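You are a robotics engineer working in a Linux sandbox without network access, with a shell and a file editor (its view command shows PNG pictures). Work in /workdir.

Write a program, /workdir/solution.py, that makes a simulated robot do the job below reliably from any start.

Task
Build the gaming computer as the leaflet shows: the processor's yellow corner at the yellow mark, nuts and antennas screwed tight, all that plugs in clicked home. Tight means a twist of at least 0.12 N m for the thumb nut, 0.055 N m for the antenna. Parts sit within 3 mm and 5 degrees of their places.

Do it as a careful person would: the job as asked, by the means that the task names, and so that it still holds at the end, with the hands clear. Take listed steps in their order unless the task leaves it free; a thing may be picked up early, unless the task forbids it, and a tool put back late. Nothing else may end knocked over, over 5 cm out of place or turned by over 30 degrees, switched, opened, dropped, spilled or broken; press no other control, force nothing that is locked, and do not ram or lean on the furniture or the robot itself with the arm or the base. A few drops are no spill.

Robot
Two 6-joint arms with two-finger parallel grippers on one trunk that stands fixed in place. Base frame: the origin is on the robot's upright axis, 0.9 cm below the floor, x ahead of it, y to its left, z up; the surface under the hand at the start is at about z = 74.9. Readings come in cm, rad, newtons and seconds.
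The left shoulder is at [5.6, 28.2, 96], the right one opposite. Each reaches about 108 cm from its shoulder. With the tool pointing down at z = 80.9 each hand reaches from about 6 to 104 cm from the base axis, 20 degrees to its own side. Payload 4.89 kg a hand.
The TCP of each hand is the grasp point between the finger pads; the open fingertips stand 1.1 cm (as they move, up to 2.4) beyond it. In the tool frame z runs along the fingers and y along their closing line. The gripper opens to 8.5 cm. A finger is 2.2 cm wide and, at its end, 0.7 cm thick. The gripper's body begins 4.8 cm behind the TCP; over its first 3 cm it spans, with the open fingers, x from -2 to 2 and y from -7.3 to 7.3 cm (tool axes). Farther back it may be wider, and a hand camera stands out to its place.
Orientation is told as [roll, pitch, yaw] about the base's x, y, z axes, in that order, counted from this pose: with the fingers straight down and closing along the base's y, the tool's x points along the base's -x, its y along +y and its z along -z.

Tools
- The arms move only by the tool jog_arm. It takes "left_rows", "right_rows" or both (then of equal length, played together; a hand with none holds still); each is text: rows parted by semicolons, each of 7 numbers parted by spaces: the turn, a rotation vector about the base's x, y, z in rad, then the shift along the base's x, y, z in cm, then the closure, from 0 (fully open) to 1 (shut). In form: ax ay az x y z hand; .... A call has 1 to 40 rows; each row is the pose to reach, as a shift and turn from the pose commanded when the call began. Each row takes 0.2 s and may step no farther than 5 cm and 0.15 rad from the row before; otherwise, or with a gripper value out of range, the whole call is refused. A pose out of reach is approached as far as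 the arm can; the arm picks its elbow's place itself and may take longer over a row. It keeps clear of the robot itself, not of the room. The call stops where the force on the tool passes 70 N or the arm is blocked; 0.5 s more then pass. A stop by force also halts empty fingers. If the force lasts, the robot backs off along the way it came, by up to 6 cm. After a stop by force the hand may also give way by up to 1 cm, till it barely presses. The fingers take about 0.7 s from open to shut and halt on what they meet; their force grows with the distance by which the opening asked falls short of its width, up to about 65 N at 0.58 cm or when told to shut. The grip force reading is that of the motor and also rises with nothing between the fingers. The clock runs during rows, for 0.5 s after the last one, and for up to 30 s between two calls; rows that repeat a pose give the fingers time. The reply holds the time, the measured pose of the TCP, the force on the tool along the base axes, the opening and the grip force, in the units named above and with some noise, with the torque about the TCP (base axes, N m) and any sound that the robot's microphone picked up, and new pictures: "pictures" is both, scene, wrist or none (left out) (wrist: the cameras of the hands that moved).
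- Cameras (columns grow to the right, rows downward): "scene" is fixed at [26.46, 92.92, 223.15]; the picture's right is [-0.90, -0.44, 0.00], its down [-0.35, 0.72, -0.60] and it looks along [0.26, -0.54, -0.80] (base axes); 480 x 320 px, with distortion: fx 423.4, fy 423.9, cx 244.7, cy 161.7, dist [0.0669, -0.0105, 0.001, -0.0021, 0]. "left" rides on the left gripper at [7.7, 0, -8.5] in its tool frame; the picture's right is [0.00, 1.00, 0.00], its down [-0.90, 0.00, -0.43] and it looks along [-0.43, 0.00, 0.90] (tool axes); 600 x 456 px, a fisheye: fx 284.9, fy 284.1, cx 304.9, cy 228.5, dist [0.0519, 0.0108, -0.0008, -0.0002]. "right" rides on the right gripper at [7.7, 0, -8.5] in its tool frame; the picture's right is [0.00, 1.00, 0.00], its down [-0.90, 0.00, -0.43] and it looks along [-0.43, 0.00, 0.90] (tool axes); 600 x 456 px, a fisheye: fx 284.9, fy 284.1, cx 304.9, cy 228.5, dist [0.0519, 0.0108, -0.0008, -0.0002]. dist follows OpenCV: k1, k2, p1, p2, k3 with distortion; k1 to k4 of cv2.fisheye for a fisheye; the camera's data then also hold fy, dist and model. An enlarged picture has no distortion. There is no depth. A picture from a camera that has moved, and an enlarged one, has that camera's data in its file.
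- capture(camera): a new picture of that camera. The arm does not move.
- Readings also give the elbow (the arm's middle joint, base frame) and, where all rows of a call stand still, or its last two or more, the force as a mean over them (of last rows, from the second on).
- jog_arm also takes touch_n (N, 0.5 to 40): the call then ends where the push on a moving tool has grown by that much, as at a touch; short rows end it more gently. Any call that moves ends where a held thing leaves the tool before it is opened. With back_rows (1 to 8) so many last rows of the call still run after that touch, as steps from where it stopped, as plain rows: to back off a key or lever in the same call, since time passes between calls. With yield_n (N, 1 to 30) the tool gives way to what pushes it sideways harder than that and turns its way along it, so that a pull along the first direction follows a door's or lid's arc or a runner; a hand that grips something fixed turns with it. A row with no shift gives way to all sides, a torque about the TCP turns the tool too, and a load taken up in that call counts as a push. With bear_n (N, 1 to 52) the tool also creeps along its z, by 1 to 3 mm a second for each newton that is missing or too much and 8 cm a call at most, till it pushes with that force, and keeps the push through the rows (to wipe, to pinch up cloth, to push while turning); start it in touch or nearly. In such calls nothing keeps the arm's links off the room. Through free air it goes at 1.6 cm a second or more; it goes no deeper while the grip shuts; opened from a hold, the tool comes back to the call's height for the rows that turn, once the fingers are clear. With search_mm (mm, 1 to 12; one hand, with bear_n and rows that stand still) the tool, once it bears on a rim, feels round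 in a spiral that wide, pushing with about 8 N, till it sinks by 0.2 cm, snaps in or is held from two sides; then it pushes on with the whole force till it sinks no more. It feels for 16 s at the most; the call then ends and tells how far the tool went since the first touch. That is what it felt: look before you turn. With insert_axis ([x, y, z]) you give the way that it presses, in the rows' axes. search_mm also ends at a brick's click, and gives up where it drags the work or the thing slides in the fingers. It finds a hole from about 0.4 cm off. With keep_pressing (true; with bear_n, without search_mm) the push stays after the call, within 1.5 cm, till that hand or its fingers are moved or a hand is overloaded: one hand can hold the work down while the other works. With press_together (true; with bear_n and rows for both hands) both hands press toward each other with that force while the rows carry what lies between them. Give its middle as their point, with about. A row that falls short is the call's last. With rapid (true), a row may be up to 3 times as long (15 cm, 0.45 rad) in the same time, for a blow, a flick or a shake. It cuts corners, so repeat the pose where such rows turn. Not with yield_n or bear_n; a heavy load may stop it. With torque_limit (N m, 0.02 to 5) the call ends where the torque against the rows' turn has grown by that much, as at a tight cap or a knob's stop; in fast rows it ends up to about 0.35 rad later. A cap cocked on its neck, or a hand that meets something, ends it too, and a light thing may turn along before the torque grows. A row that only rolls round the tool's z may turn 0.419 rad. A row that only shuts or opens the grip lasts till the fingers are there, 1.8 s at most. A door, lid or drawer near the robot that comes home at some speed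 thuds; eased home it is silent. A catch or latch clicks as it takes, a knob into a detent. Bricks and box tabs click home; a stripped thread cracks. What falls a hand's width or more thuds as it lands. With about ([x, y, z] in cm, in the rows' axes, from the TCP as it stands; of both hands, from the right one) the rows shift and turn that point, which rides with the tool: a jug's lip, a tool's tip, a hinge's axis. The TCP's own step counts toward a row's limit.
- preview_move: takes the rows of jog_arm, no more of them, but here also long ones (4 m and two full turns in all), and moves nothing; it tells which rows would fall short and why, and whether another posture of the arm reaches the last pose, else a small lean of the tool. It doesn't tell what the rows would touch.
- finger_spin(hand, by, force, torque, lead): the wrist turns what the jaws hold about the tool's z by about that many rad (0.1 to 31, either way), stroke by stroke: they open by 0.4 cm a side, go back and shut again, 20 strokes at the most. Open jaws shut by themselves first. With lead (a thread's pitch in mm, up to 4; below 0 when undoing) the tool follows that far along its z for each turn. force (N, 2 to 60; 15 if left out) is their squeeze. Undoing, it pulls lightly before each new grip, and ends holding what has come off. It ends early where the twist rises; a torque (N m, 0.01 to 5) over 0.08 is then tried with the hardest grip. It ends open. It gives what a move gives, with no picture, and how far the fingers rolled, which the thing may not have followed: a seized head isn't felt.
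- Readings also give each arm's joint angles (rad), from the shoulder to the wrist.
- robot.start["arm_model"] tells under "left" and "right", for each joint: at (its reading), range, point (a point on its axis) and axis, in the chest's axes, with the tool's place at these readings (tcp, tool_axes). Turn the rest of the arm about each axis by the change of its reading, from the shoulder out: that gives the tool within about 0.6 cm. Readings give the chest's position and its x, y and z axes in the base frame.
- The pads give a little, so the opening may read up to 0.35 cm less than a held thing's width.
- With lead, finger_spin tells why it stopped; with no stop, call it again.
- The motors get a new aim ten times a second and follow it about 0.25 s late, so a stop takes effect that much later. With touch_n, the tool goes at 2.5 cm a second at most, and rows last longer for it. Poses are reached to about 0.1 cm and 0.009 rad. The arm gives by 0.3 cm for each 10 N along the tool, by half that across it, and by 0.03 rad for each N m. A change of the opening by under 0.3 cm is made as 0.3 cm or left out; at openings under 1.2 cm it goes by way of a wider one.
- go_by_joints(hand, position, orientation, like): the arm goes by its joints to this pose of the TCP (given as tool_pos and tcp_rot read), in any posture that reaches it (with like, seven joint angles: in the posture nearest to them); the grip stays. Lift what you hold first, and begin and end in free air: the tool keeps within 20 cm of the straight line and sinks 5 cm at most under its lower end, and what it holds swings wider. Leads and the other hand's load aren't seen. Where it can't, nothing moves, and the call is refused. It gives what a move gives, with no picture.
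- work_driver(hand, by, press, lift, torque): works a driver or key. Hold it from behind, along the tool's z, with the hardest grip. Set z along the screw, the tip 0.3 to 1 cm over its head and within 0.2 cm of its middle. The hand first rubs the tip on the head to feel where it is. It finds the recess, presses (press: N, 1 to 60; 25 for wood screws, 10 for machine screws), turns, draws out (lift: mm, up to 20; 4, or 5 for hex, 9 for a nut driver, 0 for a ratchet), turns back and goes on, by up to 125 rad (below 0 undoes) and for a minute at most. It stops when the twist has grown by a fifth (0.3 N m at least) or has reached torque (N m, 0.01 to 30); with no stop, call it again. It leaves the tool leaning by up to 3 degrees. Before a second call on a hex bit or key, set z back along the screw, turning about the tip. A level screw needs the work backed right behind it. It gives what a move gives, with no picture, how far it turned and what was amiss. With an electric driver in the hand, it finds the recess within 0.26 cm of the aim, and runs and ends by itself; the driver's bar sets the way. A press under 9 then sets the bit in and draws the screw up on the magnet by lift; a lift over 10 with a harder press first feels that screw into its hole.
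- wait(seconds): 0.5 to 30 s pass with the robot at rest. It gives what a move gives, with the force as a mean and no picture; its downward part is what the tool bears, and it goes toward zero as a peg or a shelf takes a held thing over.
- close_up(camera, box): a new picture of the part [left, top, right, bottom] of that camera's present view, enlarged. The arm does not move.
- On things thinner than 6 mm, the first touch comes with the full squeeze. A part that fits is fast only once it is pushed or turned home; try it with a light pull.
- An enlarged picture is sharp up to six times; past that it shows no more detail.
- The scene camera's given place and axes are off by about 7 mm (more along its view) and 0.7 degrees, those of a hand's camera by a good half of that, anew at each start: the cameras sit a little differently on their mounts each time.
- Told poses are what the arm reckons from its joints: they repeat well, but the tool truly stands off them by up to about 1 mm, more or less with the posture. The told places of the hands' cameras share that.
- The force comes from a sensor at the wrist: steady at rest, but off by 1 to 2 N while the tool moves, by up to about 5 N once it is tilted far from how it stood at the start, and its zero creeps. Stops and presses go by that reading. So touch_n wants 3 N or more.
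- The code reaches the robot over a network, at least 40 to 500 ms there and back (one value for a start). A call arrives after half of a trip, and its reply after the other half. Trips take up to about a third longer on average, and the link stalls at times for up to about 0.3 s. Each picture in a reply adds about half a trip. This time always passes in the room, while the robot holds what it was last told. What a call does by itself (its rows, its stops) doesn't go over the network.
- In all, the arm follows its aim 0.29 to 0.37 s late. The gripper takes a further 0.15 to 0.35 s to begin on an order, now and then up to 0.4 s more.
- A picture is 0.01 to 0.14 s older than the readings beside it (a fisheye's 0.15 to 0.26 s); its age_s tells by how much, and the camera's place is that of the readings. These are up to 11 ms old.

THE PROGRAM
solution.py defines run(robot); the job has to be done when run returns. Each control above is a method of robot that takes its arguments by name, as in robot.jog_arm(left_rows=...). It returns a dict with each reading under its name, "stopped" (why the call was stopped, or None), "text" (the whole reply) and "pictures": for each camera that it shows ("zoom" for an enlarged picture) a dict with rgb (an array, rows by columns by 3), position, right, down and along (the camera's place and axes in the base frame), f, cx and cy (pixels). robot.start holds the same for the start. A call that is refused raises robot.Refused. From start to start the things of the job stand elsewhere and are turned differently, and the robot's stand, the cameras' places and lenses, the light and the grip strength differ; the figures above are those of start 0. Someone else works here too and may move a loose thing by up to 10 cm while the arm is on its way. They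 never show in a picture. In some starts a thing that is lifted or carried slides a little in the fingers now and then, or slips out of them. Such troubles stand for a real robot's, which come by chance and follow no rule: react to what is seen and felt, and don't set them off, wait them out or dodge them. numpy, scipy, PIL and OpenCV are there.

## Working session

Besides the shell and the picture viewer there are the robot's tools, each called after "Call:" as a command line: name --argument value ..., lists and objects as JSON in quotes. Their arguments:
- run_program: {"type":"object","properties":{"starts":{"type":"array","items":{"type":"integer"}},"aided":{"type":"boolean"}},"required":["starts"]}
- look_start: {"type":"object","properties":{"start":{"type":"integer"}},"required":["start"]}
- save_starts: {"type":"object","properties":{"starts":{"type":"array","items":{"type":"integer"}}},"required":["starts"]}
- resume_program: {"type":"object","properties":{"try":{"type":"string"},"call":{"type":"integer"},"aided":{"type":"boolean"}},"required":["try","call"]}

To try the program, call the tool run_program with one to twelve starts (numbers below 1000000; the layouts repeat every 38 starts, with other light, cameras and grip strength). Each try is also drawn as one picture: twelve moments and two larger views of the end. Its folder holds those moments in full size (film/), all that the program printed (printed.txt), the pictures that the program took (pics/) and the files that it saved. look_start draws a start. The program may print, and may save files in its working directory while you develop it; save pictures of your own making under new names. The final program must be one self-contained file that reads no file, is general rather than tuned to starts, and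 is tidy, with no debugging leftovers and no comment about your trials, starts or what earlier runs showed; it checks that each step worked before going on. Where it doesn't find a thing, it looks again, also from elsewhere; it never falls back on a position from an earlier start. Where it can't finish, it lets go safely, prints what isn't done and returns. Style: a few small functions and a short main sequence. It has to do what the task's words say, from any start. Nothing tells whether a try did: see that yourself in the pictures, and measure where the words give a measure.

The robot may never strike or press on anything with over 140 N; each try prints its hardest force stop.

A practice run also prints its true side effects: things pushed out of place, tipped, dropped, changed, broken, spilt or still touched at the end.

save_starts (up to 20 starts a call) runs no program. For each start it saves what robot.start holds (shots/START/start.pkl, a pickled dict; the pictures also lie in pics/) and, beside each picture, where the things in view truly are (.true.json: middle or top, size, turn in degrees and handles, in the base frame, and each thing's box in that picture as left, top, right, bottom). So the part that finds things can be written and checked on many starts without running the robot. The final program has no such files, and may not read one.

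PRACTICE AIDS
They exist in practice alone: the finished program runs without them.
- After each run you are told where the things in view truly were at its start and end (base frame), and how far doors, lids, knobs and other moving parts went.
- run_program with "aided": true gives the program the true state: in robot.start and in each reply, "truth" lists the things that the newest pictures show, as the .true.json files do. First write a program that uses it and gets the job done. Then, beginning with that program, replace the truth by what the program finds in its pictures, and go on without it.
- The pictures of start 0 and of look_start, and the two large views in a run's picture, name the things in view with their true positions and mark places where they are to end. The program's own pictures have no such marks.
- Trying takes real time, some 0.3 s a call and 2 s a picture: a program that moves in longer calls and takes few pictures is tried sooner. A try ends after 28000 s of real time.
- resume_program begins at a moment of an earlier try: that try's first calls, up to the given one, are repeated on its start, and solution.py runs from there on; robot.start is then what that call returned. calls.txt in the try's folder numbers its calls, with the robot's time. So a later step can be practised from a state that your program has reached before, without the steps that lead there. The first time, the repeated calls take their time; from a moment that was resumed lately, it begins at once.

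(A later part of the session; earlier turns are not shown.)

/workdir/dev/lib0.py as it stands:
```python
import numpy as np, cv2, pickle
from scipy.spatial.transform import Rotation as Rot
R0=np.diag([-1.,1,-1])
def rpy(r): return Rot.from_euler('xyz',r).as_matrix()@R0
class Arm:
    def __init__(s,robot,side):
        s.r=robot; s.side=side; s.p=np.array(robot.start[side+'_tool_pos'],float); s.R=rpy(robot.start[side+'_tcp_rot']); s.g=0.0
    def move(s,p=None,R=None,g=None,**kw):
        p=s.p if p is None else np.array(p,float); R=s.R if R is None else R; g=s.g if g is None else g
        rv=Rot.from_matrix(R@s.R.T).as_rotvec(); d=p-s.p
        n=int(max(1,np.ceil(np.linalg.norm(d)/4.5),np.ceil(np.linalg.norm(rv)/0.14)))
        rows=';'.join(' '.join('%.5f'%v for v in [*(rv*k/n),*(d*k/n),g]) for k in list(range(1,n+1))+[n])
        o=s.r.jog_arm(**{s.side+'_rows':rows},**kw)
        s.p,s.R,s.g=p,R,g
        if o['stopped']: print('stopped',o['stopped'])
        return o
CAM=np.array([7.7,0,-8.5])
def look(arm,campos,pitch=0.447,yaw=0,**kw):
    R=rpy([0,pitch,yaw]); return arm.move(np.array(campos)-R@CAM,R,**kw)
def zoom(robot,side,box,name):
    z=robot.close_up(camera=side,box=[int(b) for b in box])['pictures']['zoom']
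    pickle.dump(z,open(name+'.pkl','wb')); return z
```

View /workdir/dev/m.png

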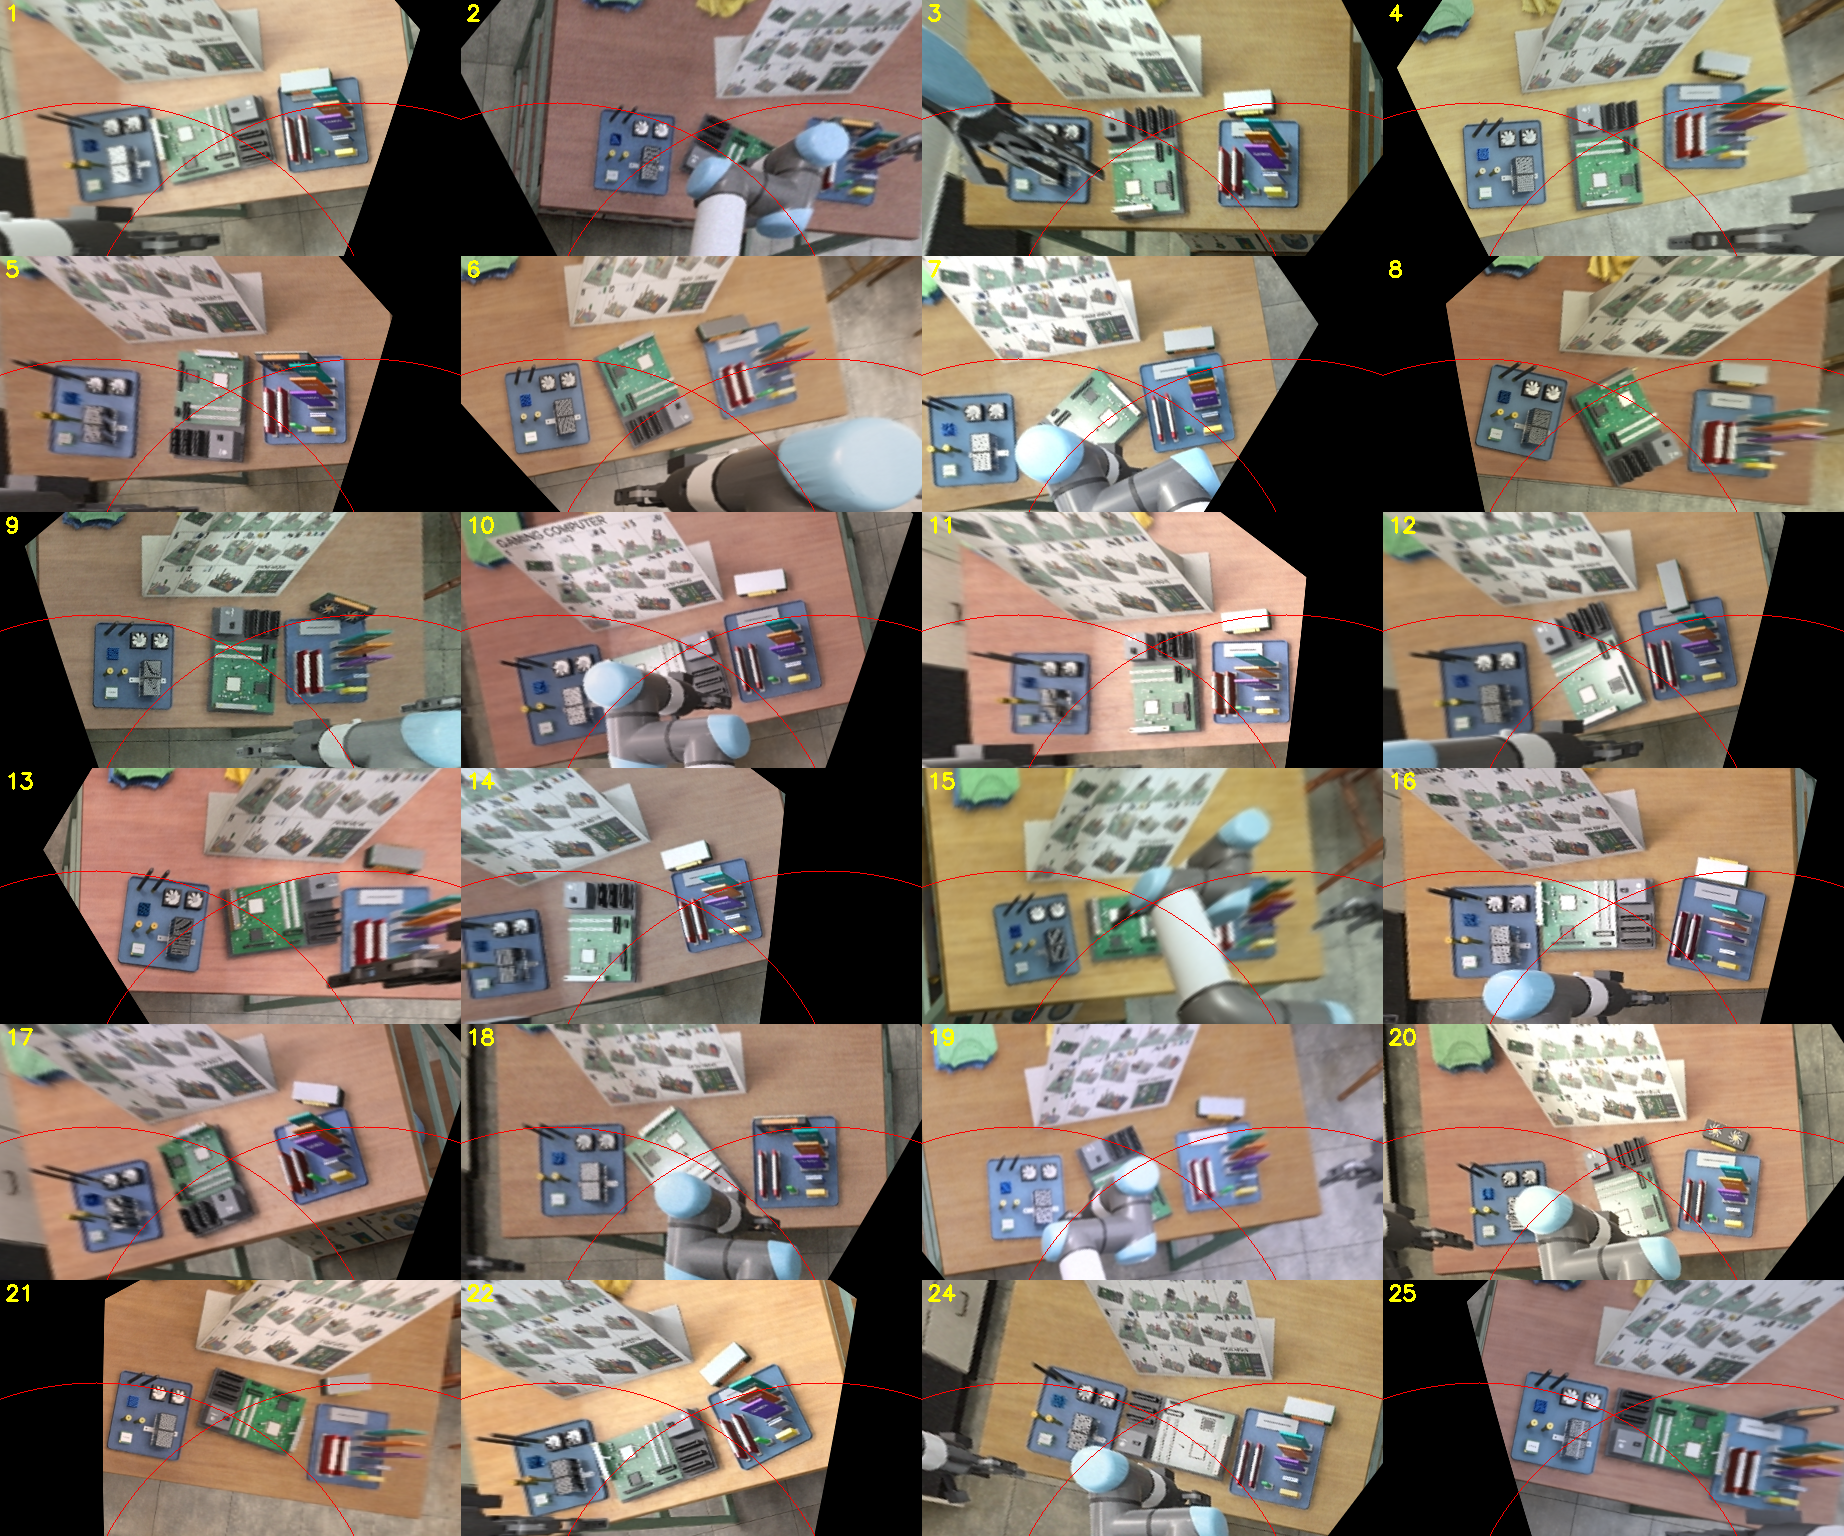

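```bash
cd /workdir
cat >> dev/lib0.py <<'E'
def fish(cam,X):
    d=np.atleast_2d(X)-cam['position']; x,y,z=d@cam['right'],d@cam['down'],d@cam['along']
    r=np.hypot(x,y)+1e-9; t=np.arctan2(r,z); k=[0.0519,0.0108,-0.0008,-0.0002]; td=t*(1+k[0]*t**2+k[1]*t**4+k[2]*t**6+k[3]*t**8)
    return np.c_[304.9+284.9*td*x/r,228.5+284.1*td*y/r]
def camof(arm):
    R=arm.R; return dict(position=arm.p+R@CAM,right=R@[0,1,0],down=R@[-.902,0,-.431],along=R@[-.431,0,.902])
N=[0]
def aim(arm,tgt,dist,pitch,yaw,off=0.25,**kw):
    R=rpy([0,pitch,yaw]); a=0.446-off; d=R@[-np.sin(a),0,np.cos(a)]
    return arm.move(np.array(tgt)-d*dist-R@CAM,R,**kw)
def shot(robot,arm,tgt,rad,tag):
    c=camof(arm); uv=fish(c,np.array(tgt,float))[0]; h=285*np.arctan(rad/np.linalg.norm(np.array(tgt)-c['position']))
    box=[max(0,uv[0]-h),max(0,uv[1]-h),min(600,uv[0]+h),min(456,uv[1]+h)]
    o=robot.close_up(camera=arm.side,box=[int(b) for b in box]); z=o['pictures']['zoom']
    z['side']=arm.side; z['o']={k:v for k,v in o.items() if k not in('pictures','text')}
    pickle.dump(z,open('%s_%03d.pkl'%(tag,N[0]),'wb')); N[0]+=1; return z
E
cat dev/lib0.py > solution.py; cat >> solution.py <<'E'
def run(robot):
    L=Arm(robot,'left'); Rr=Arm(robot,'right')
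    Rr.move([50,-40,110])
    F=np.array([77.7,2.2,76])
    for pitch,yaw in ((0,0),(0,-0.8),(0,-1.57),(0,-2.4),(0,0.8),(0,1.57),(0,2.2),(-0.45,0),(-0.5,-1.2),(-0.5,-2.0),(-0.2,1.3),(0.2,0)):
        aim(L,F+[0,0 if abs(yaw)<1 else 3,0],30,pitch,yaw,off=0.3)
        shot(robot,L,F,17,'cal')
        for dy in (-8,8):
            shot(robot,L,F+[0,dy,0],10,'fr')
    T=np.array([80,31,77])
    for pitch,yaw in ((0.1,0),(-0.5,0),(-0.5,-1.57),(0,-1.57),(-0.5,1.57),(-0.3,2.5)):
        aim(L,T,28,pitch,yaw,off=0.3)
        shot(robot,L,[75.4,27,77],7.5,'lt'); shot(robot,L,[76.5,38,77],7.5,'lt'); shot(robot,L,[87.8,26.3,76],7,'lt'); shot(robot,L,[88,37.8,79],7,'lt')
    L.move([55,35,110],rpy([0,0,0]))
    T=np.array([79,-28,78])
    for pitch,yaw in ((0.1,0),(-0.5,0),(-0.5,1.57),(0,1.57),(-0.5,-1.57),(-0.3,-2.5)):
        aim(Rr,T,30,pitch,yaw,off=0.3)
        shot(robot,Rr,T,17,'cal')
        shot(robot,Rr,[76.6,-21.6,77],8,'rt'); shot(robot,Rr,[72.5,-33,77],6,'rt'); shot(robot,Rr,[82,-35,80],8,'rt'); shot(robot,Rr,[94,-21,78],9,'gc')
E
```

```text
(no output)
```

Call:
run_program --starts '[0]' --aided true

```text
start 0: the program ran to its end; ended at 94 s after 116 calls; force stops 0; side effects: none; picture: runs/006_start0/film.png
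truly, at the start (base frame, cm): computer frame middle [77.7, 2.2, 77.2], turned -90.0 degrees; processor middle [71.6, 38.6, 76.4], turned -93.0 degrees; cooler middle [75.4, 27.0, 77.0], turned -92.0 degrees; thumb nut middle [77.4, 40.4, 77.5], turned -93.0 degrees; cooler fan middle [88.0, 29.7, 76.1], turned -92.0 degrees; antenna middle [90.3, 39.9, 79.6], turned -93.0 degrees; thumb nut middle [77.2, 35.9, 77.5], turned -93.0 degrees; cooler fan middle [87.7, 22.9, 76.1], turned -92.0 degrees; antenna middle [90.2, 35.4, 79.6], turned -93.0 degrees; small heat sink middle [83.8, 37.8, 76.1], turned -93.0 degrees; memory stick middle [76.6, -19.7, 77.3], turned -88.0 degrees; memory stick middle [76.7, -23.6, 77.3], turned -88.0 degrees; power module middle [71.0, -35.4, 77.0], turned -88.0 degrees; sound card middle [74.8, -35.3, 77.8], turned -88.0 degrees; graphics card middle [95.2, -20.1, 78.5], turned -104.0 degrees; purple drive middle [78.8, -34.7, 80.3], turned -88.0 degrees
truly, at the end (base frame, cm): computer frame middle [77.7, 2.2, 77.2], turned -90.0 degrees; processor middle [71.6, 38.6, 76.4], turned -93.0 degrees; cooler middle [75.4, 27.0, 77.0], turned -92.0 degrees; thumb nut middle [77.4, 40.4, 77.5], turned -93.0 degrees; cooler fan middle [88.0, 29.7, 76.1], turned -92.0 degrees; antenna middle [90.3, 39.9, 79.6], turned -93.0 degrees; thumb nut middle [77.2, 35.9, 77.5], turned -93.0 degrees; cooler fan middle [87.7, 22.9, 76.1], turned -92.0 degrees; antenna middle [90.2, 35.4, 79.6], turned -93.0 degrees; small heat sink middle [83.8, 37.8, 76.1], turned -93.0 degrees; memory stick middle [76.6, -19.7, 77.3], turned -88.0 degrees; memory stick middle [76.7, -23.6, 77.3], turned -88.0 degrees; power module middle [71.0, -35.4,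 77.0], turned -88.0 degrees; sound card middle [74.8, -35.3, 77.8], turned -88.0 degrees; graphics card middle [95.2, -20.1, 78.5], turned -104.0 degrees; purple drive middle [78.8, -34.7, 80.3], turned -88.0 degrees
```

```bash
cd /workdir; ls runs/006_start0/*.pkl | wc -l; cat > dev/ba.py <<'E'
import sys,glob,pickle,numpy as np,cv2
from scipy.spatial.transform import Rotation as Rot
from scipy.optimize import least_squares
np.set_printoptions(precision=4,suppress=True,linewidth=200)
def Tof(z):
    T=np.eye(4); R=np.c_[z['right'],z['down'],z['along']]; u,_,v=np.linalg.svd(R); T[:3,:3]=u@v; T[:3,3]=z['position']; return T
def ex(d):
    T=np.eye(4); T[:3,:3]=Rot.from_rotvec(d[3:]).as_matrix(); T[:3,3]=d[:3]; return T
def calib(Z):
    sift=cv2.SIFT_create(contrastThreshold=0.02); K=[sift.detectAndCompute(cv2.cvtColor(z['rgb'],cv2.COLOR_RGB2GRAY),None) for z in Z]
    Ts=[Tof(z) for z in Z]; I=[];J=[];A=[];B=[]
    ray=lambda z,p:np.array([(p[0]-0.25-z['cx'])/z['f'],(p[1]-0.25-z['cy'])/z['f'],1])
    bf=cv2.BFMatcher()
    for i in range(len(Z)):
        for j in range(i):
            if np.linalg.norm(Ts[i][:3,3]-Ts[j][:3,3])<3 or K[i][1] is None or K[j][1] is None: continue
            for m in bf.knnMatch(K[i][1],K[j][1],k=2):
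                if len(m)==2 and m[0].distance<0.65*m[1].distance:
                    I.append(i);J.append(j);A.append(ray(Z[i],K[i][0][m[0].queryIdx].pt));B.append(ray(Z[j],K[j][0][m[0].trainIdx].pt))
    I,J,A,B=map(np.array,(I,J,A,B)); Ts=np.array(Ts)
    def res(d,full=False):
        T=Ts@ex(d); a=np.einsum('nij,nj->ni',T[I,:3,:3],A); b=np.einsum('nij,nj->ni',T[J,:3,:3],B); n=np.cross(a,b); nn=np.linalg.norm(n,axis=1)+1e-9
        D=T[J,:3,3]-T[I,:3,3]; r=(D*n).sum(1)/nn
        if full:
            t=(np.cross(D,b)*n).sum(1)/nn**2; return r,T[I,:3,3]+a*t[:,None]
        return r
    r,X=res(np.zeros(6),True); ok=(abs(r)<1.5)&(X[:,2]>70)&(X[:,2]<90)
    I,J,A,B=I[ok],J[ok],A[ok],B[ok]; d=np.zeros(6)
    for s in (0.3,0.1,0.03,0.02): d=least_squares(res,d,loss='cauchy',f_scale=s).x
    r=res(d); print(len(r),d,np.median(abs(r)))
    return d
if __name__=='__main__':
    Z=[pickle.load(open(f,'rb')) for f in sorted(glob.glob(sys.argv[1]+'/*_[0-9][0-9][0-9].pkl'))]
    out={s:calib([z for z in Z if z['side']==s]) for s in('left','right')}
    pickle.dump(out,open(sys.argv[1]+'/he.pk','wb'))
E
python3 dev/ba.py runs/006_start0; python3 -c "
import glob,cv2,pickle,numpy as np
fs=sorted(glob.glob('runs/006_start0/fr*.pkl'))
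ims=[cv2.resize(pickle.load(open(f,'rb'))['rgb'],(300,300),interpolation=3) for f in fs]
for f,i in zip(fs,ims): cv2.putText(i,f[-7:-4],(5,20),0,.7,(255,255,0),2)
cv2.imwrite('dev/m.png',np.vstack([np.hstack(ims[i:i+6]) for i in range(0,24,6)])[...,::-1])"
```

```text
90
29833 [-0.2238  0.3351 -0.1579  0.0027 -0.0021 -0.0033] 0.015680871007993032
1867 [-0.0047 -8.64   28.1534  0.1342  0.4632 -0.4379] 0.022404164206763683
```

View /workdir/dev/m.png

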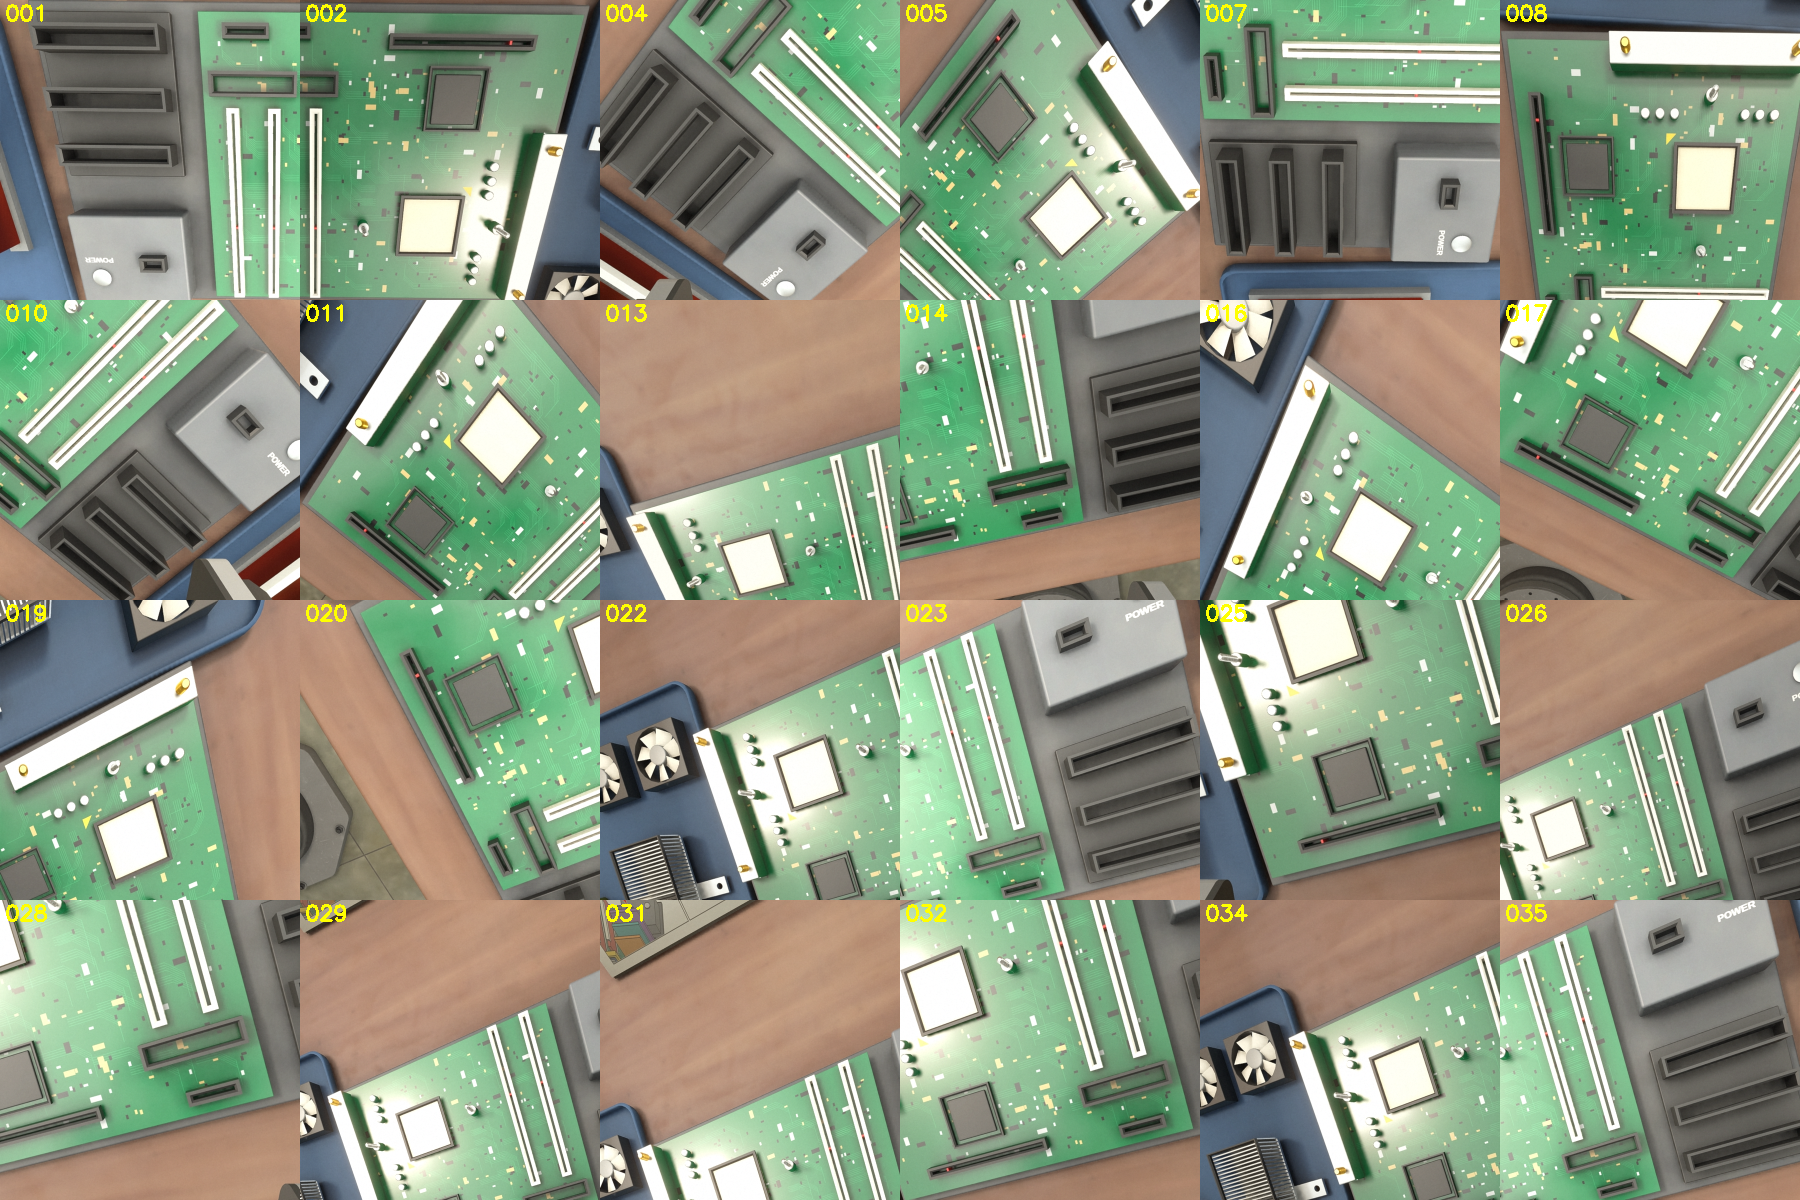

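```bash
cd /workdir; python3 - <<'E'
import re
s=open('dev/lib0.py').read()
a=s.index('class Arm'); b=s.index('CAM=')
s=s[:a]+'''class Arm:
    def __init__(s,robot,side):
        s.r=robot; s.side=side; s.g=0.0; s.sync(robot.start)
    def sync(s,o):
        s.p=np.array(o[s.side+'_tool_pos'],float); s.R=rpy(o[s.side+'_tcp_rot']); s.o=o
    def ypr(s,R):
        z=R[:,2]; ax=np.cross([0,0,-1.],z); n=np.linalg.norm(ax); t=ax/max(n,1e-9)*np.arctan2(n,-z[2])
        Q=Rot.from_rotvec(-t).as_matrix()@R@R0; return np.r_[t,np.arctan2(Q[1,0],Q[0,0])]
    def move(s,p=None,R=None,g=None,step=4.5,hold=1,**kw):
        p=s.p if p is None else np.array(p,float); R=s.R if R is None else R; g=s.g if g is None else g
        a,b=s.ypr(s.R),s.ypr(R); d=p-s.p
        n=int(max(1,np.ceil(np.linalg.norm(d)/step),np.ceil(np.linalg.norm(b-a)/0.13)))
        if n>38:
            m=(a+b)/2; s.move(s.p+d/2,Rot.from_rotvec(m[:3]).as_matrix()@rpy([0,0,m[3]]),g,step); return s.move(p,R,g,step,hold,**kw)
        rows=[]
        for k in list(range(1,n+1))+[n]*hold:
            m=a+(b-a)*k/n; Q=Rot.from_rotvec(m[:3]).as_matrix()@rpy([0,0,m[3]])
            rows.append(' '.join('%.5f'%v for v in [*Rot.from_matrix(Q@s.R.T).as_rotvec(),*(d*k/n),g]))
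        o=s.r.jog_arm(**{s.side+'_rows':';'.join(rows)},**kw)
        s.g=g; s.sync(o); e=np.linalg.norm(s.p-p); ea=Rot.from_matrix(s.R@R.T).magnitude()
        if o['stopped'] or e>0.5 or ea>0.03: print('off',o['stopped'],s.p-p,ea)
        else: s.p,s.R=p,R
        return o
'''+s[b:]
open('dev/lib0.py','w').write(s)
E
cat dev/lib0.py > solution.py; cat >> solution.py <<'E'
def run(robot):
    L=Arm(robot,'left'); Rr=Arm(robot,'right')
    Rr.move([50,-40,110])
    F=np.array([77.7,2.2,76])
    for pitch,yaw in ((-0.5,0),(-0.5,-0.9),(0.3,-1.57),(0.3,1.57),(0.35,0)):
        aim(L,F,28,pitch,yaw,off=0.3)
        shot(robot,L,F,17,'cal')
        for dy in (-9,0,9):
            shot(robot,L,F+[0,dy,0],9,'fr')
    T=np.array([80,31,77])
    for pitch,yaw in ((0.1,0),(-0.5,0),(-0.5,-1.57),(0,-1.57),(0,1.57),(-0.5,1.57)):
        aim(L,T,28,pitch,yaw,off=0.3)
        shot(robot,L,[75.4,27,77],7,'lt'); shot(robot,L,[75,38,77],6,'lt'); shot(robot,L,[87.8,26.3,76],6.5,'lt'); shot(robot,L,[88,37.8,79],6.5,'lt')
    L.move([55,35,110],rpy([0,0,0]))
    for pitch,yaw in ((0,0),(0,0.8),(0,1.57),(-0.4,1.2),(-0.4,0),(0,-0.8),(0,-1.57)):
        aim(Rr,F+[0,-3,0],28,pitch,yaw,off=0.3)
        shot(robot,Rr,F,15,'cal')
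    T=np.array([79,-28,78])
    for pitch,yaw in ((0.1,0),(-0.5,0),(-0.5,1.57),(0,1.57),(0,-1.57),(-0.5,-1.57)):
        aim(Rr,T,30,pitch,yaw,off=0.3)
        shot(robot,Rr,[76.6,-21.6,77],7.5,'rt'); shot(robot,Rr,[72.5,-33,77],6,'rt'); shot(robot,Rr,[82,-35,80],7.5,'rt'); shot(robot,Rr,[94,-21,78],8.5,'gc')
E
```

```text
(no output)
```

Call:
run_program --starts '[0]' --aided true

```text
start 0: the program ran to its end; ended at 111 s after 101 calls; force stops 0; side effects: none; picture: runs/007_start0/film.png
truly, at the start (base frame, cm): computer frame middle [77.7, 2.2, 77.2], turned -90.0 degrees; processor middle [71.6, 38.6, 76.4], turned -93.0 degrees; cooler middle [75.4, 27.0, 77.0], turned -92.0 degrees; thumb nut middle [77.4, 40.4, 77.5], turned -93.0 degrees; cooler fan middle [88.0, 29.7, 76.1], turned -92.0 degrees; antenna middle [90.3, 39.9, 79.6], turned -93.0 degrees; thumb nut middle [77.2, 35.9, 77.5], turned -93.0 degrees; cooler fan middle [87.7, 22.9, 76.1], turned -92.0 degrees; antenna middle [90.2, 35.4, 79.6], turned -93.0 degrees; small heat sink middle [83.8, 37.8, 76.1], turned -93.0 degrees; memory stick middle [76.6, -19.7, 77.3], turned -88.0 degrees; memory stick middle [76.7, -23.6, 77.3], turned -88.0 degrees; power module middle [71.0, -35.4, 77.0], turned -88.0 degrees; sound card middle [74.8, -35.3, 77.8], turned -88.0 degrees; graphics card middle [95.2, -20.1, 78.5], turned -104.0 degrees; purple drive middle [78.8, -34.7, 80.3], turned -88.0 degrees
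truly, at the end (base frame, cm): computer frame middle [77.7, 2.2, 77.2], turned -90.0 degrees; processor middle [71.6, 38.6, 76.4], turned -93.0 degrees; cooler middle [75.4, 27.0, 77.0], turned -92.0 degrees; thumb nut middle [77.4, 40.4, 77.5], turned -93.0 degrees; cooler fan middle [88.0, 29.7, 76.1], turned -92.0 degrees; antenna middle [90.3, 39.9, 79.6], turned -93.0 degrees; thumb nut middle [77.2, 35.9, 77.5], turned -93.0 degrees; cooler fan middle [87.7, 22.9, 76.1], turned -92.0 degrees; antenna middle [90.2, 35.4, 79.6], turned -93.0 degrees; small heat sink middle [83.8, 37.8, 76.1], turned -93.0 degrees; memory stick middle [76.6, -19.7, 77.3], turned -88.0 degrees; memory stick middle [76.7, -23.6, 77.3], turned -88.0 degrees; power module middle [71.0, -35.4, 77.0], turned -88.0 degrees; sound card middle [74.8, -35.3, 77.8], turned -88.0 degrees; graphics card middle [95.2, -20.1, 78.5], turned -104.0 degrees; purple drive middle [78.8, -34.7, 80.3], turned -88.0 degrees
off None [-0.27727775  0.65914261  0.01723408] 0.05032578768203567
off None [-3.91100245  3.54        0.18558744] 0.6028144724306543
```

```bash
cd /workdir; cat > dev/ds.py <<'E'
import sys,glob,pickle,numpy as np,cv2,os
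sys.path.insert(0,'/workdir/dev')
from ba import *
def load(pats,he):
    out=[]
    for p in pats:
        for f in sorted(glob.glob(p)):
            z=pickle.load(open(f,'rb')); z['name']=f; z['T']=Tof(z)@ex(he[z['side']]); out.append(z)
    return out
def pr(z,X):
    c=(X-z['T'][:3,3])@z['T'][:3,:3]; return np.stack([z['cx']+z['f']*c[...,0]/c[...,2],z['cy']+z['f']*c[...,1]/c[...,2]],-1)
def pose(x,y,z,yaw): return ex(np.array([x,y,z,0,0,np.radians(yaw)]))
def ortho(Z,P,k,lim,h,S,axes=(0,1,2),med=True):
    a=np.arange(lim[0],lim[1],1/S); b=np.arange(lim[3],lim[2],-1/S); A,B=np.meshgrid(a,b); X=np.zeros(A.shape+(3,))
    X[...,axes[0]]=A;X[...,axes[1]]=B;X[...,axes[2]]=h; X=(X*k)@P[:3,:3].T+P[:3,3]; L=[]
    for z in Z:
        uv=pr(z,X).astype('f'); L.append(cv2.remap(z['rgb'].astype('f'),uv[...,0],uv[...,1],1,borderValue=(np.nan,)*3))
    import warnings; warnings.simplefilter('ignore')
    im=np.nan_to_num(np.nanmedian(L,0) if med else np.nanmean(L,0)).clip(0,255).astype(np.uint8)
    for t in range(int(np.ceil(lim[0])),int(lim[1])+1):
        x=int(round((t-lim[0])*S)); cv2.putText(im,str(t),(x-6,12),0,.4,(255,0,255),1)
        for u in range(int(np.ceil(lim[2])),int(lim[3])+1): cv2.circle(im,(x,int(round((lim[3]-u)*S))),1,(255,0,255),-1)
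    for u in range(int(np.ceil(lim[2])),int(lim[3])+1): cv2.putText(im,str(u),(0,int((lim[3]-u)*S)+4),0,.4,(255,0,255),1)
    return im
def save(im,n='dev/m.png'): cv2.imwrite(n,np.ascontiguousarray(im[...,::-1]))
E
python3 - <<'E'
import sys; sys.path.insert(0,'dev')
from ds import *
Z=load(['runs/007_start0/cal*.pkl','runs/007_start0/fr*.pkl'],{'left':np.zeros(6),'right':np.zeros(6)})
he={s:calib([z for z in Z if z['side']==s]) for s in('left','right')}
pickle.dump(he,open('dev/he0.pk','wb'))
Z=load(['runs/007_start0/fr*.pkl','runs/006_start0/fr_00*.pkl','runs/006_start0/fr_01*.pkl'],he)
P=pose(77.7,2.2,74.9,-90)
for h in np.arange(0.6,1.6,0.05):
    im=ortho(Z,P,1,(-6,-1,-4,2),h,30,med=False); print(round(h,2),round(cv2.Laplacian(im[20:,20:].astype('f'),cv2.CV_32F).std(),2),end=' | ')
E
```

```text
5118 [-0.3443  0.2161  0.4128  0.0044  0.0044 -0.0084] 0.015120645438295444
1314 [ 0.109  -8.0814 26.3527  0.2651  0.1374 -0.7748] 0.02656014468024627
0.6 37.79 | 0.65 37.8 | 0.7 37.82 | 0.75 37.82 | 0.8 37.84 | 0.85 37.85 | 0.9 37.86 | 0.95 37.88 | 1.0 37.91 | 1.05 37.9 | 1.1 37.89 | 1.15 37.9 | 1.2 37.88 | 1.25 37.84 | 1.3 37.81 | 1.35 37.77 | 1.4 37.76 | 1.45 37.75 | 1.5 37.75 | 1.55 37.75 | 
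```

```bash
cd /workdir; python3 - <<'E'
s=open('dev/ba.py').read()
s=s.replace("        return r\n","        return r/np.linalg.norm(D,axis=1)*15\n")
s=s.replace("d=least_squares(res,d,loss='cauchy',f_scale=s).x","d=least_squares(res,d,loss='cauchy',f_scale=s,bounds=([-1.5]*3+[-.03]*3,[1.5]*3+[.03]*3),x_scale=[1]*3+[.03]*3).x")
open('dev/ba.py','w').write(s)
E
python3 - <<'E'
import sys; sys.path.insert(0,'dev')
from ds import *
z0={'left':np.zeros(6),'right':np.zeros(6)}
for r in('006','007'):
    Z=load([f'runs/{r}_start0/*.pkl'],z0)
    he={s:calib([z for z in Z if z['side']==s]) for s in('left','right')}
    pickle.dump(he,open(f'dev/he{r}.pk','wb'))
a=cv2.imread('runs/006_start0/pics/000_left.png').astype(float);b=cv2.imread('runs/007_start0/pics/000_left.png').astype(float)
print(abs(a-b).mean(), open('runs/006_start0/pics/000_left.json').read(), open('runs/007_start0/pics/000_left.json').read())
print(cv2.phaseCorrelate(a[100:300,200:400,1],b[100:300,200:400,1]))
E
```

```text
29833 [-0.2016  0.34   -0.1645  0.0028 -0.0028 -0.0035] 0.025925228770355305
1867 [ 0.1321 -0.1067 -0.5235 -0.0069 -0.0012 -0.0047] 0.043069746650161694
6255 [-0.3351  0.1945  0.5371  0.0049  0.0045 -0.0096] 0.02586044850863908
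2978 [ 0.1206 -0.1633 -0.3712 -0.0082 -0.0008 -0.0057] 0.037543814920771704
0.0 {"position": [62.02, 26.98, 110.48], "right": [-0.0013, 1.0, 0.0007], "down": [0.9015, 0.0008, 0.4327], "along": [0.4327, 0.0012, -0.9015], "f": 284.9, "cx": 304.9, "cy": 228.5, "fy": 284.1, "dist": [0.0519, 0.0108, -0.0008, -0.0002], "model": "fisheye", "age_s": 0.232} {"position": [62.02, 26.98, 110.48], "right": [-0.0013, 1.0, 0.0007], "down": [0.9015, 0.0008, 0.4327], "along": [0.4327, 0.0012, -0.9015], "f": 284.9, "cx": 304.9, "cy": 228.5, "fy": 284.1, "dist": [0.0519, 0.0108, -0.0008, -0.0002], "model": "fisheye", "age_s": 0.232}
((0.0, 0.0), 1.0)
```

```bash
cd /workdir; cat > dev/ba2.py <<'E'
import sys; sys.path.insert(0,'/workdir/dev')
from ds import *
from scipy.sparse import lil_matrix
def matches(Z):
    sift=cv2.SIFT_create(contrastThreshold=0.02,enable_precise_upscale=True); K=[sift.detectAndCompute(cv2.cvtColor(z['rgb'],cv2.COLOR_RGB2GRAY),None) for z in Z]
    I=[];J=[];A=[];B=[]; bf=cv2.BFMatcher()
    ray=lambda z,p:np.array([(p[0]-z['cx'])/z['f'],(p[1]-z['cy'])/z['f'],1])
    for i in range(len(Z)):
        for j in range(i):
            if np.linalg.norm(Z[i]['T'][:3,3]-Z[j]['T'][:3,3])<3 or K[i][1] is None or K[j][1] is None: continue
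            for m in bf.knnMatch(K[i][1],K[j][1],k=2):
                if len(m)==2 and m[0].distance<0.7*m[1].distance:
                    I.append(i);J.append(j);A.append(ray(Z[i],K[i][0][m[0].queryIdx].pt));B.append(ray(Z[j],K[j][0][m[0].trainIdx].pt))
    return list(map(np.array,(I,J,A,B)))
def solve(Z,M,free_lens=True,sig=(0.06,0.001)):
    I,J,A,B=M; Ts=np.array([Tof(z) for z in Z]); sd=np.array([z['side']=='right' for z in Z]).astype(int)
    grp=[];g=-1
    for i in range(len(Z)):
        if i==0 or np.linalg.norm(Ts[i][:3,3]-Ts[i-1][:3,3])>0.5: g+=1
        grp.append(g)
    grp=np.array(grp); G=g+1
    def poses(d):
        H=np.array([ex(d[:6]),ex(d[6:12])]); E=np.array([ex(e) for e in d[18:].reshape(-1,6)]); return Ts@H[sd]@E[grp]
    def geo(d):
        T=poses(d); L=d[12:18].reshape(2,3)
        def dirs(I,A):
            l=L[sd[I]]; A=np.c_[A[:,:2]*(1+l[:,:1])+l[:,1:],A[:,2]]; a=np.einsum('nij,nj->ni',T[I,:3,:3],A); return a/np.linalg.norm(a,axis=1)[:,None]
        a,b=dirs(I,A),dirs(J,B); n=np.cross(a,b); nn=np.linalg.norm(n,axis=1)+1e-9; D=T[J,:3,3]-T[I,:3,3]
        t=(np.cross(D,b)*n).sum(1)/nn**2; return (D*n).sum(1)/nn,T[I,:3,3]+a*t[:,None],t
    d=np.zeros(18+6*G); r,X,t=geo(d); ok=(abs(r)<1.2)&(X[:,2]>74)&(X[:,2]<87); I,J,A,B=I[ok],J[ok],A[ok],B[ok]
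    pri=np.r_[([.3]*3+[.006]*3)*2,([.01,.002,.002] if free_lens else [1e-6]*3)*2,([sig[0]]*3+[sig[1]]*3)*G]
    for s in (.4,.2,.1,.05,.03,.02,.01,.01,.01,.01):
        r,X,t=geo(d); w=1/np.sqrt(1+(r/s)**2)/max(s,0.02)*0.5
        Jm=np.array([(geo(d+np.eye(len(d))[i]*pri[i]*.01)[0]-r)/.01 for i in range(len(d))]).T*w[:,None]
        d=d-pri*np.linalg.solve(Jm.T@Jm+np.eye(len(d)),Jm.T@(r*w)+d/pri)
    r,X,t=geo(d); print('he',d[:6],d[6:12],'\nlens',d[12:18],'med',np.median(abs(r)),len(r),'view sd',d[18:].reshape(-1,6).std(0))
    return poses(d),d,X[abs(r)<0.03]
if __name__=='__main__':
    Z=load(['runs/006_start0/*.pkl','runs/007_start0/*.pkl'],{'left':np.zeros(6),'right':np.zeros(6)})
    Z.sort(key=lambda z:(z['name'][:12],z['name'][-7:]))
    if not os.path.exists('dev/M0.pk'): pickle.dump(matches(Z),open('dev/M0.pk','wb'))
    M=pickle.load(open('dev/M0.pk','rb'))
    solve(Z,M,True); T,d,X=solve(Z,M,False)
    pickle.dump({z['name']:(t,d[12:18]) for z,t in zip(Z,T)},open('dev/poses0.pk','wb'))
    b=X[(abs(X[:,0]-77.7)<9)&(abs(X[:,1]-8)<9)&(abs(X[:,2]-76)<.4)]; A=np.c_[b[:,:2]-[77.7,2.2],np.ones(len(b))]
    print(least_squares(lambda p:A@p-b[:,2],[0,0,76],loss='cauchy',f_scale=.02).x)
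    for z in Z[:9]: print(z['position'],z['along'])
E
time python3 dev/ba2.py
```

```text
he [-0.184   0.3418 -0.0568  0.0037 -0.0033 -0.0035] [ 0.1281 -0.1702 -0.3422 -0.008  -0.0014 -0.0055] 
lens [0.0003 0.0001 0.0004 0.0007 0.0008 0.0012] med 0.012533005841662961 101096 view sd [0.0241 0.0235 0.0311 0.0004 0.0004 0.0004]
he [-0.1822  0.3488 -0.0698  0.0035 -0.0032 -0.0035] [ 0.1413 -0.1614 -0.3714 -0.0089 -0.0011 -0.0056] 
lens [-0.  0.  0. -0.  0.  0.] med 0.012525035354686694 101096 view sd [0.0247 0.0231 0.0309 0.0004 0.0004 0.0004]
[-0.0098 -0.0009 76.2132]
[ 73.23   2.14 105.49] [ 0.4327  0.001  -0.9015]
[ 73.22   2.13 105.49] [ 0.4328  0.0009 -0.9015]
[ 73.22   2.13 105.49] [ 0.4328  0.001  -0.9015]
[ 74.61   5.39 105.54] [ 0.3007 -0.3097 -0.9021]
[ 74.61   5.39 105.55] [ 0.3008 -0.3096 -0.902 ]
[ 74.61   5.39 105.54] [ 0.3008 -0.3096 -0.9021]
[ 77.71   9.63 105.49] [ 0.0029 -0.4308 -0.9025]
[ 77.71   9.63 105.48] [ 0.003  -0.4308 -0.9024]
[ 77.71   9.63 105.48] [ 0.003  -0.4308 -0.9025]
real	2m51.175s
user	3m22.015s
sys	0m7.859s
```

```bash
cd /workdir; cat >> dev/ds.py <<'E'
def load0(pats):
    PP=pickle.load(open('dev/poses0.pk','rb')); Z=load(pats,{'left':np.zeros(6),'right':np.zeros(6)})
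    for z in Z: z['T']=PP[z['name']][0]
    return Z
E
python3 - <<'E'
import sys; sys.path.insert(0,'dev')
from ds import *
Z=load0(['runs/006_start0/*.pkl','runs/007_start0/*.pkl']); Z.sort(key=lambda z:(z['name'][:12],z['name'][-7:]))
I,J,A,B=pickle.load(open('dev/M0.pk','rb')); T=np.array([z['T'] for z in Z])
a=np.einsum('nij,nj->ni',T[I,:3,:3],A);b=np.einsum('nij,nj->ni',T[J,:3,:3],B);n=np.cross(a,b); nn=np.linalg.norm(n,axis=1)+1e-9; D=T[J,:3,3]-T[I,:3,3]
r=(D*n).sum(1)/nn; t=(np.cross(D,b)*n).sum(1)/nn**2; X=T[I,:3,3]+a*t[:,None]
X=X[(abs(r)<0.02)&(nn>0.3)]
for y0 in(-2,4,10):
  print([ (x0,round(np.median(X[(abs(X[:,0]-x0)<1.5)&(abs(X[:,1]-y0)<3)&(abs(X[:,2]-76.2)<.25),2]),3)) for x0 in range(69,88,3)])
for nm,c in (('fan1',(88,29.7,76.8)),('fan2',(87.7,22.9,76.8)),('cpu',(71.6,38.6,76.6))):
    m=np.linalg.norm(X-c,axis=1)<2.4; print(nm,m.sum(),np.percentile(X[m,2],[25,50,75]))
Z=load0(['runs/007_start0/fr*.pkl','runs/006_start0/fr_00*.pkl','runs/006_start0/fr_01*.pkl'])
save(ortho(Z,pose(77.7,2.2,74.9,-90),0.994,(-17.5,17.5,-11.5,11.5),1.85,50))
E
```

```text
numpy/_core/fromnumeric.py:3860: RuntimeWarning: Mean of empty slice.
  return _methods._mean(a, axis=axis, dtype=dtype,
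numpy/_core/_methods.py:144: RuntimeWarning: invalid value encountered in scalar divide
  ret = ret.dtype.type(ret / rcount)
bash:  1754 Killed                     python3 - <<'E'
import sys; sys.path.insert(0,'dev')
from ds import *
Z=load0(['runs/006_start0/*.pkl','runs/007_start0/*.pkl']); Z.sort(key=lambda z:(z['name'][:12],z['name'][-7:]))
I,J,A,B=pickle.load(open('dev/M0.pk','rb')); T=np.array([z['T'] for z in Z])
a=np.einsum('nij,nj->ni',T[I,:3,:3],A);b=np.einsum('nij,nj->ni',T[J,:3,:3],B);n=np.cross(a,b); nn=np.linalg.norm(n,axis=1)+1e-9; D=T[J,:3,3]-T[I,:3,3]
r=(D*n).sum(1)/nn; t=(np.cross(D,b)*n).sum(1)/nn**2; X=T[I,:3,3]+a*t[:,None]
X=X[(abs(r)<0.02)&(nn>0.3)]
for y0 in(-2,4,10):
  print([ (x0,round(np.median(X[(abs(X[:,0]-x0)<1.5)&(abs(X[:,1]-y0)<3)&(abs(X[:,2]-76.2)<.25),2]),3)) for x0 in range(69,88,3)])
for nm,c in (('fan1',(88,29.7,76.8)),('fan2',(87.7,22.9,76.8)),('cpu',(71.6,38.6,76.6))):
    m=np.linalg.norm(X-c,axis=1)<2.4; print(nm,m.sum(),np.percentile(X[m,2],[25,50,75]))
Z=load0(['runs/007_start0/fr*.pkl','runs/006_start0/fr_00*.pkl','runs/006_start0/fr_01*.pkl'])
save(ortho(Z,pose(77.7,2.2,74.9,-90),0.994,(-17.5,17.5,-11.5,11.5),1.85,50))
E
```

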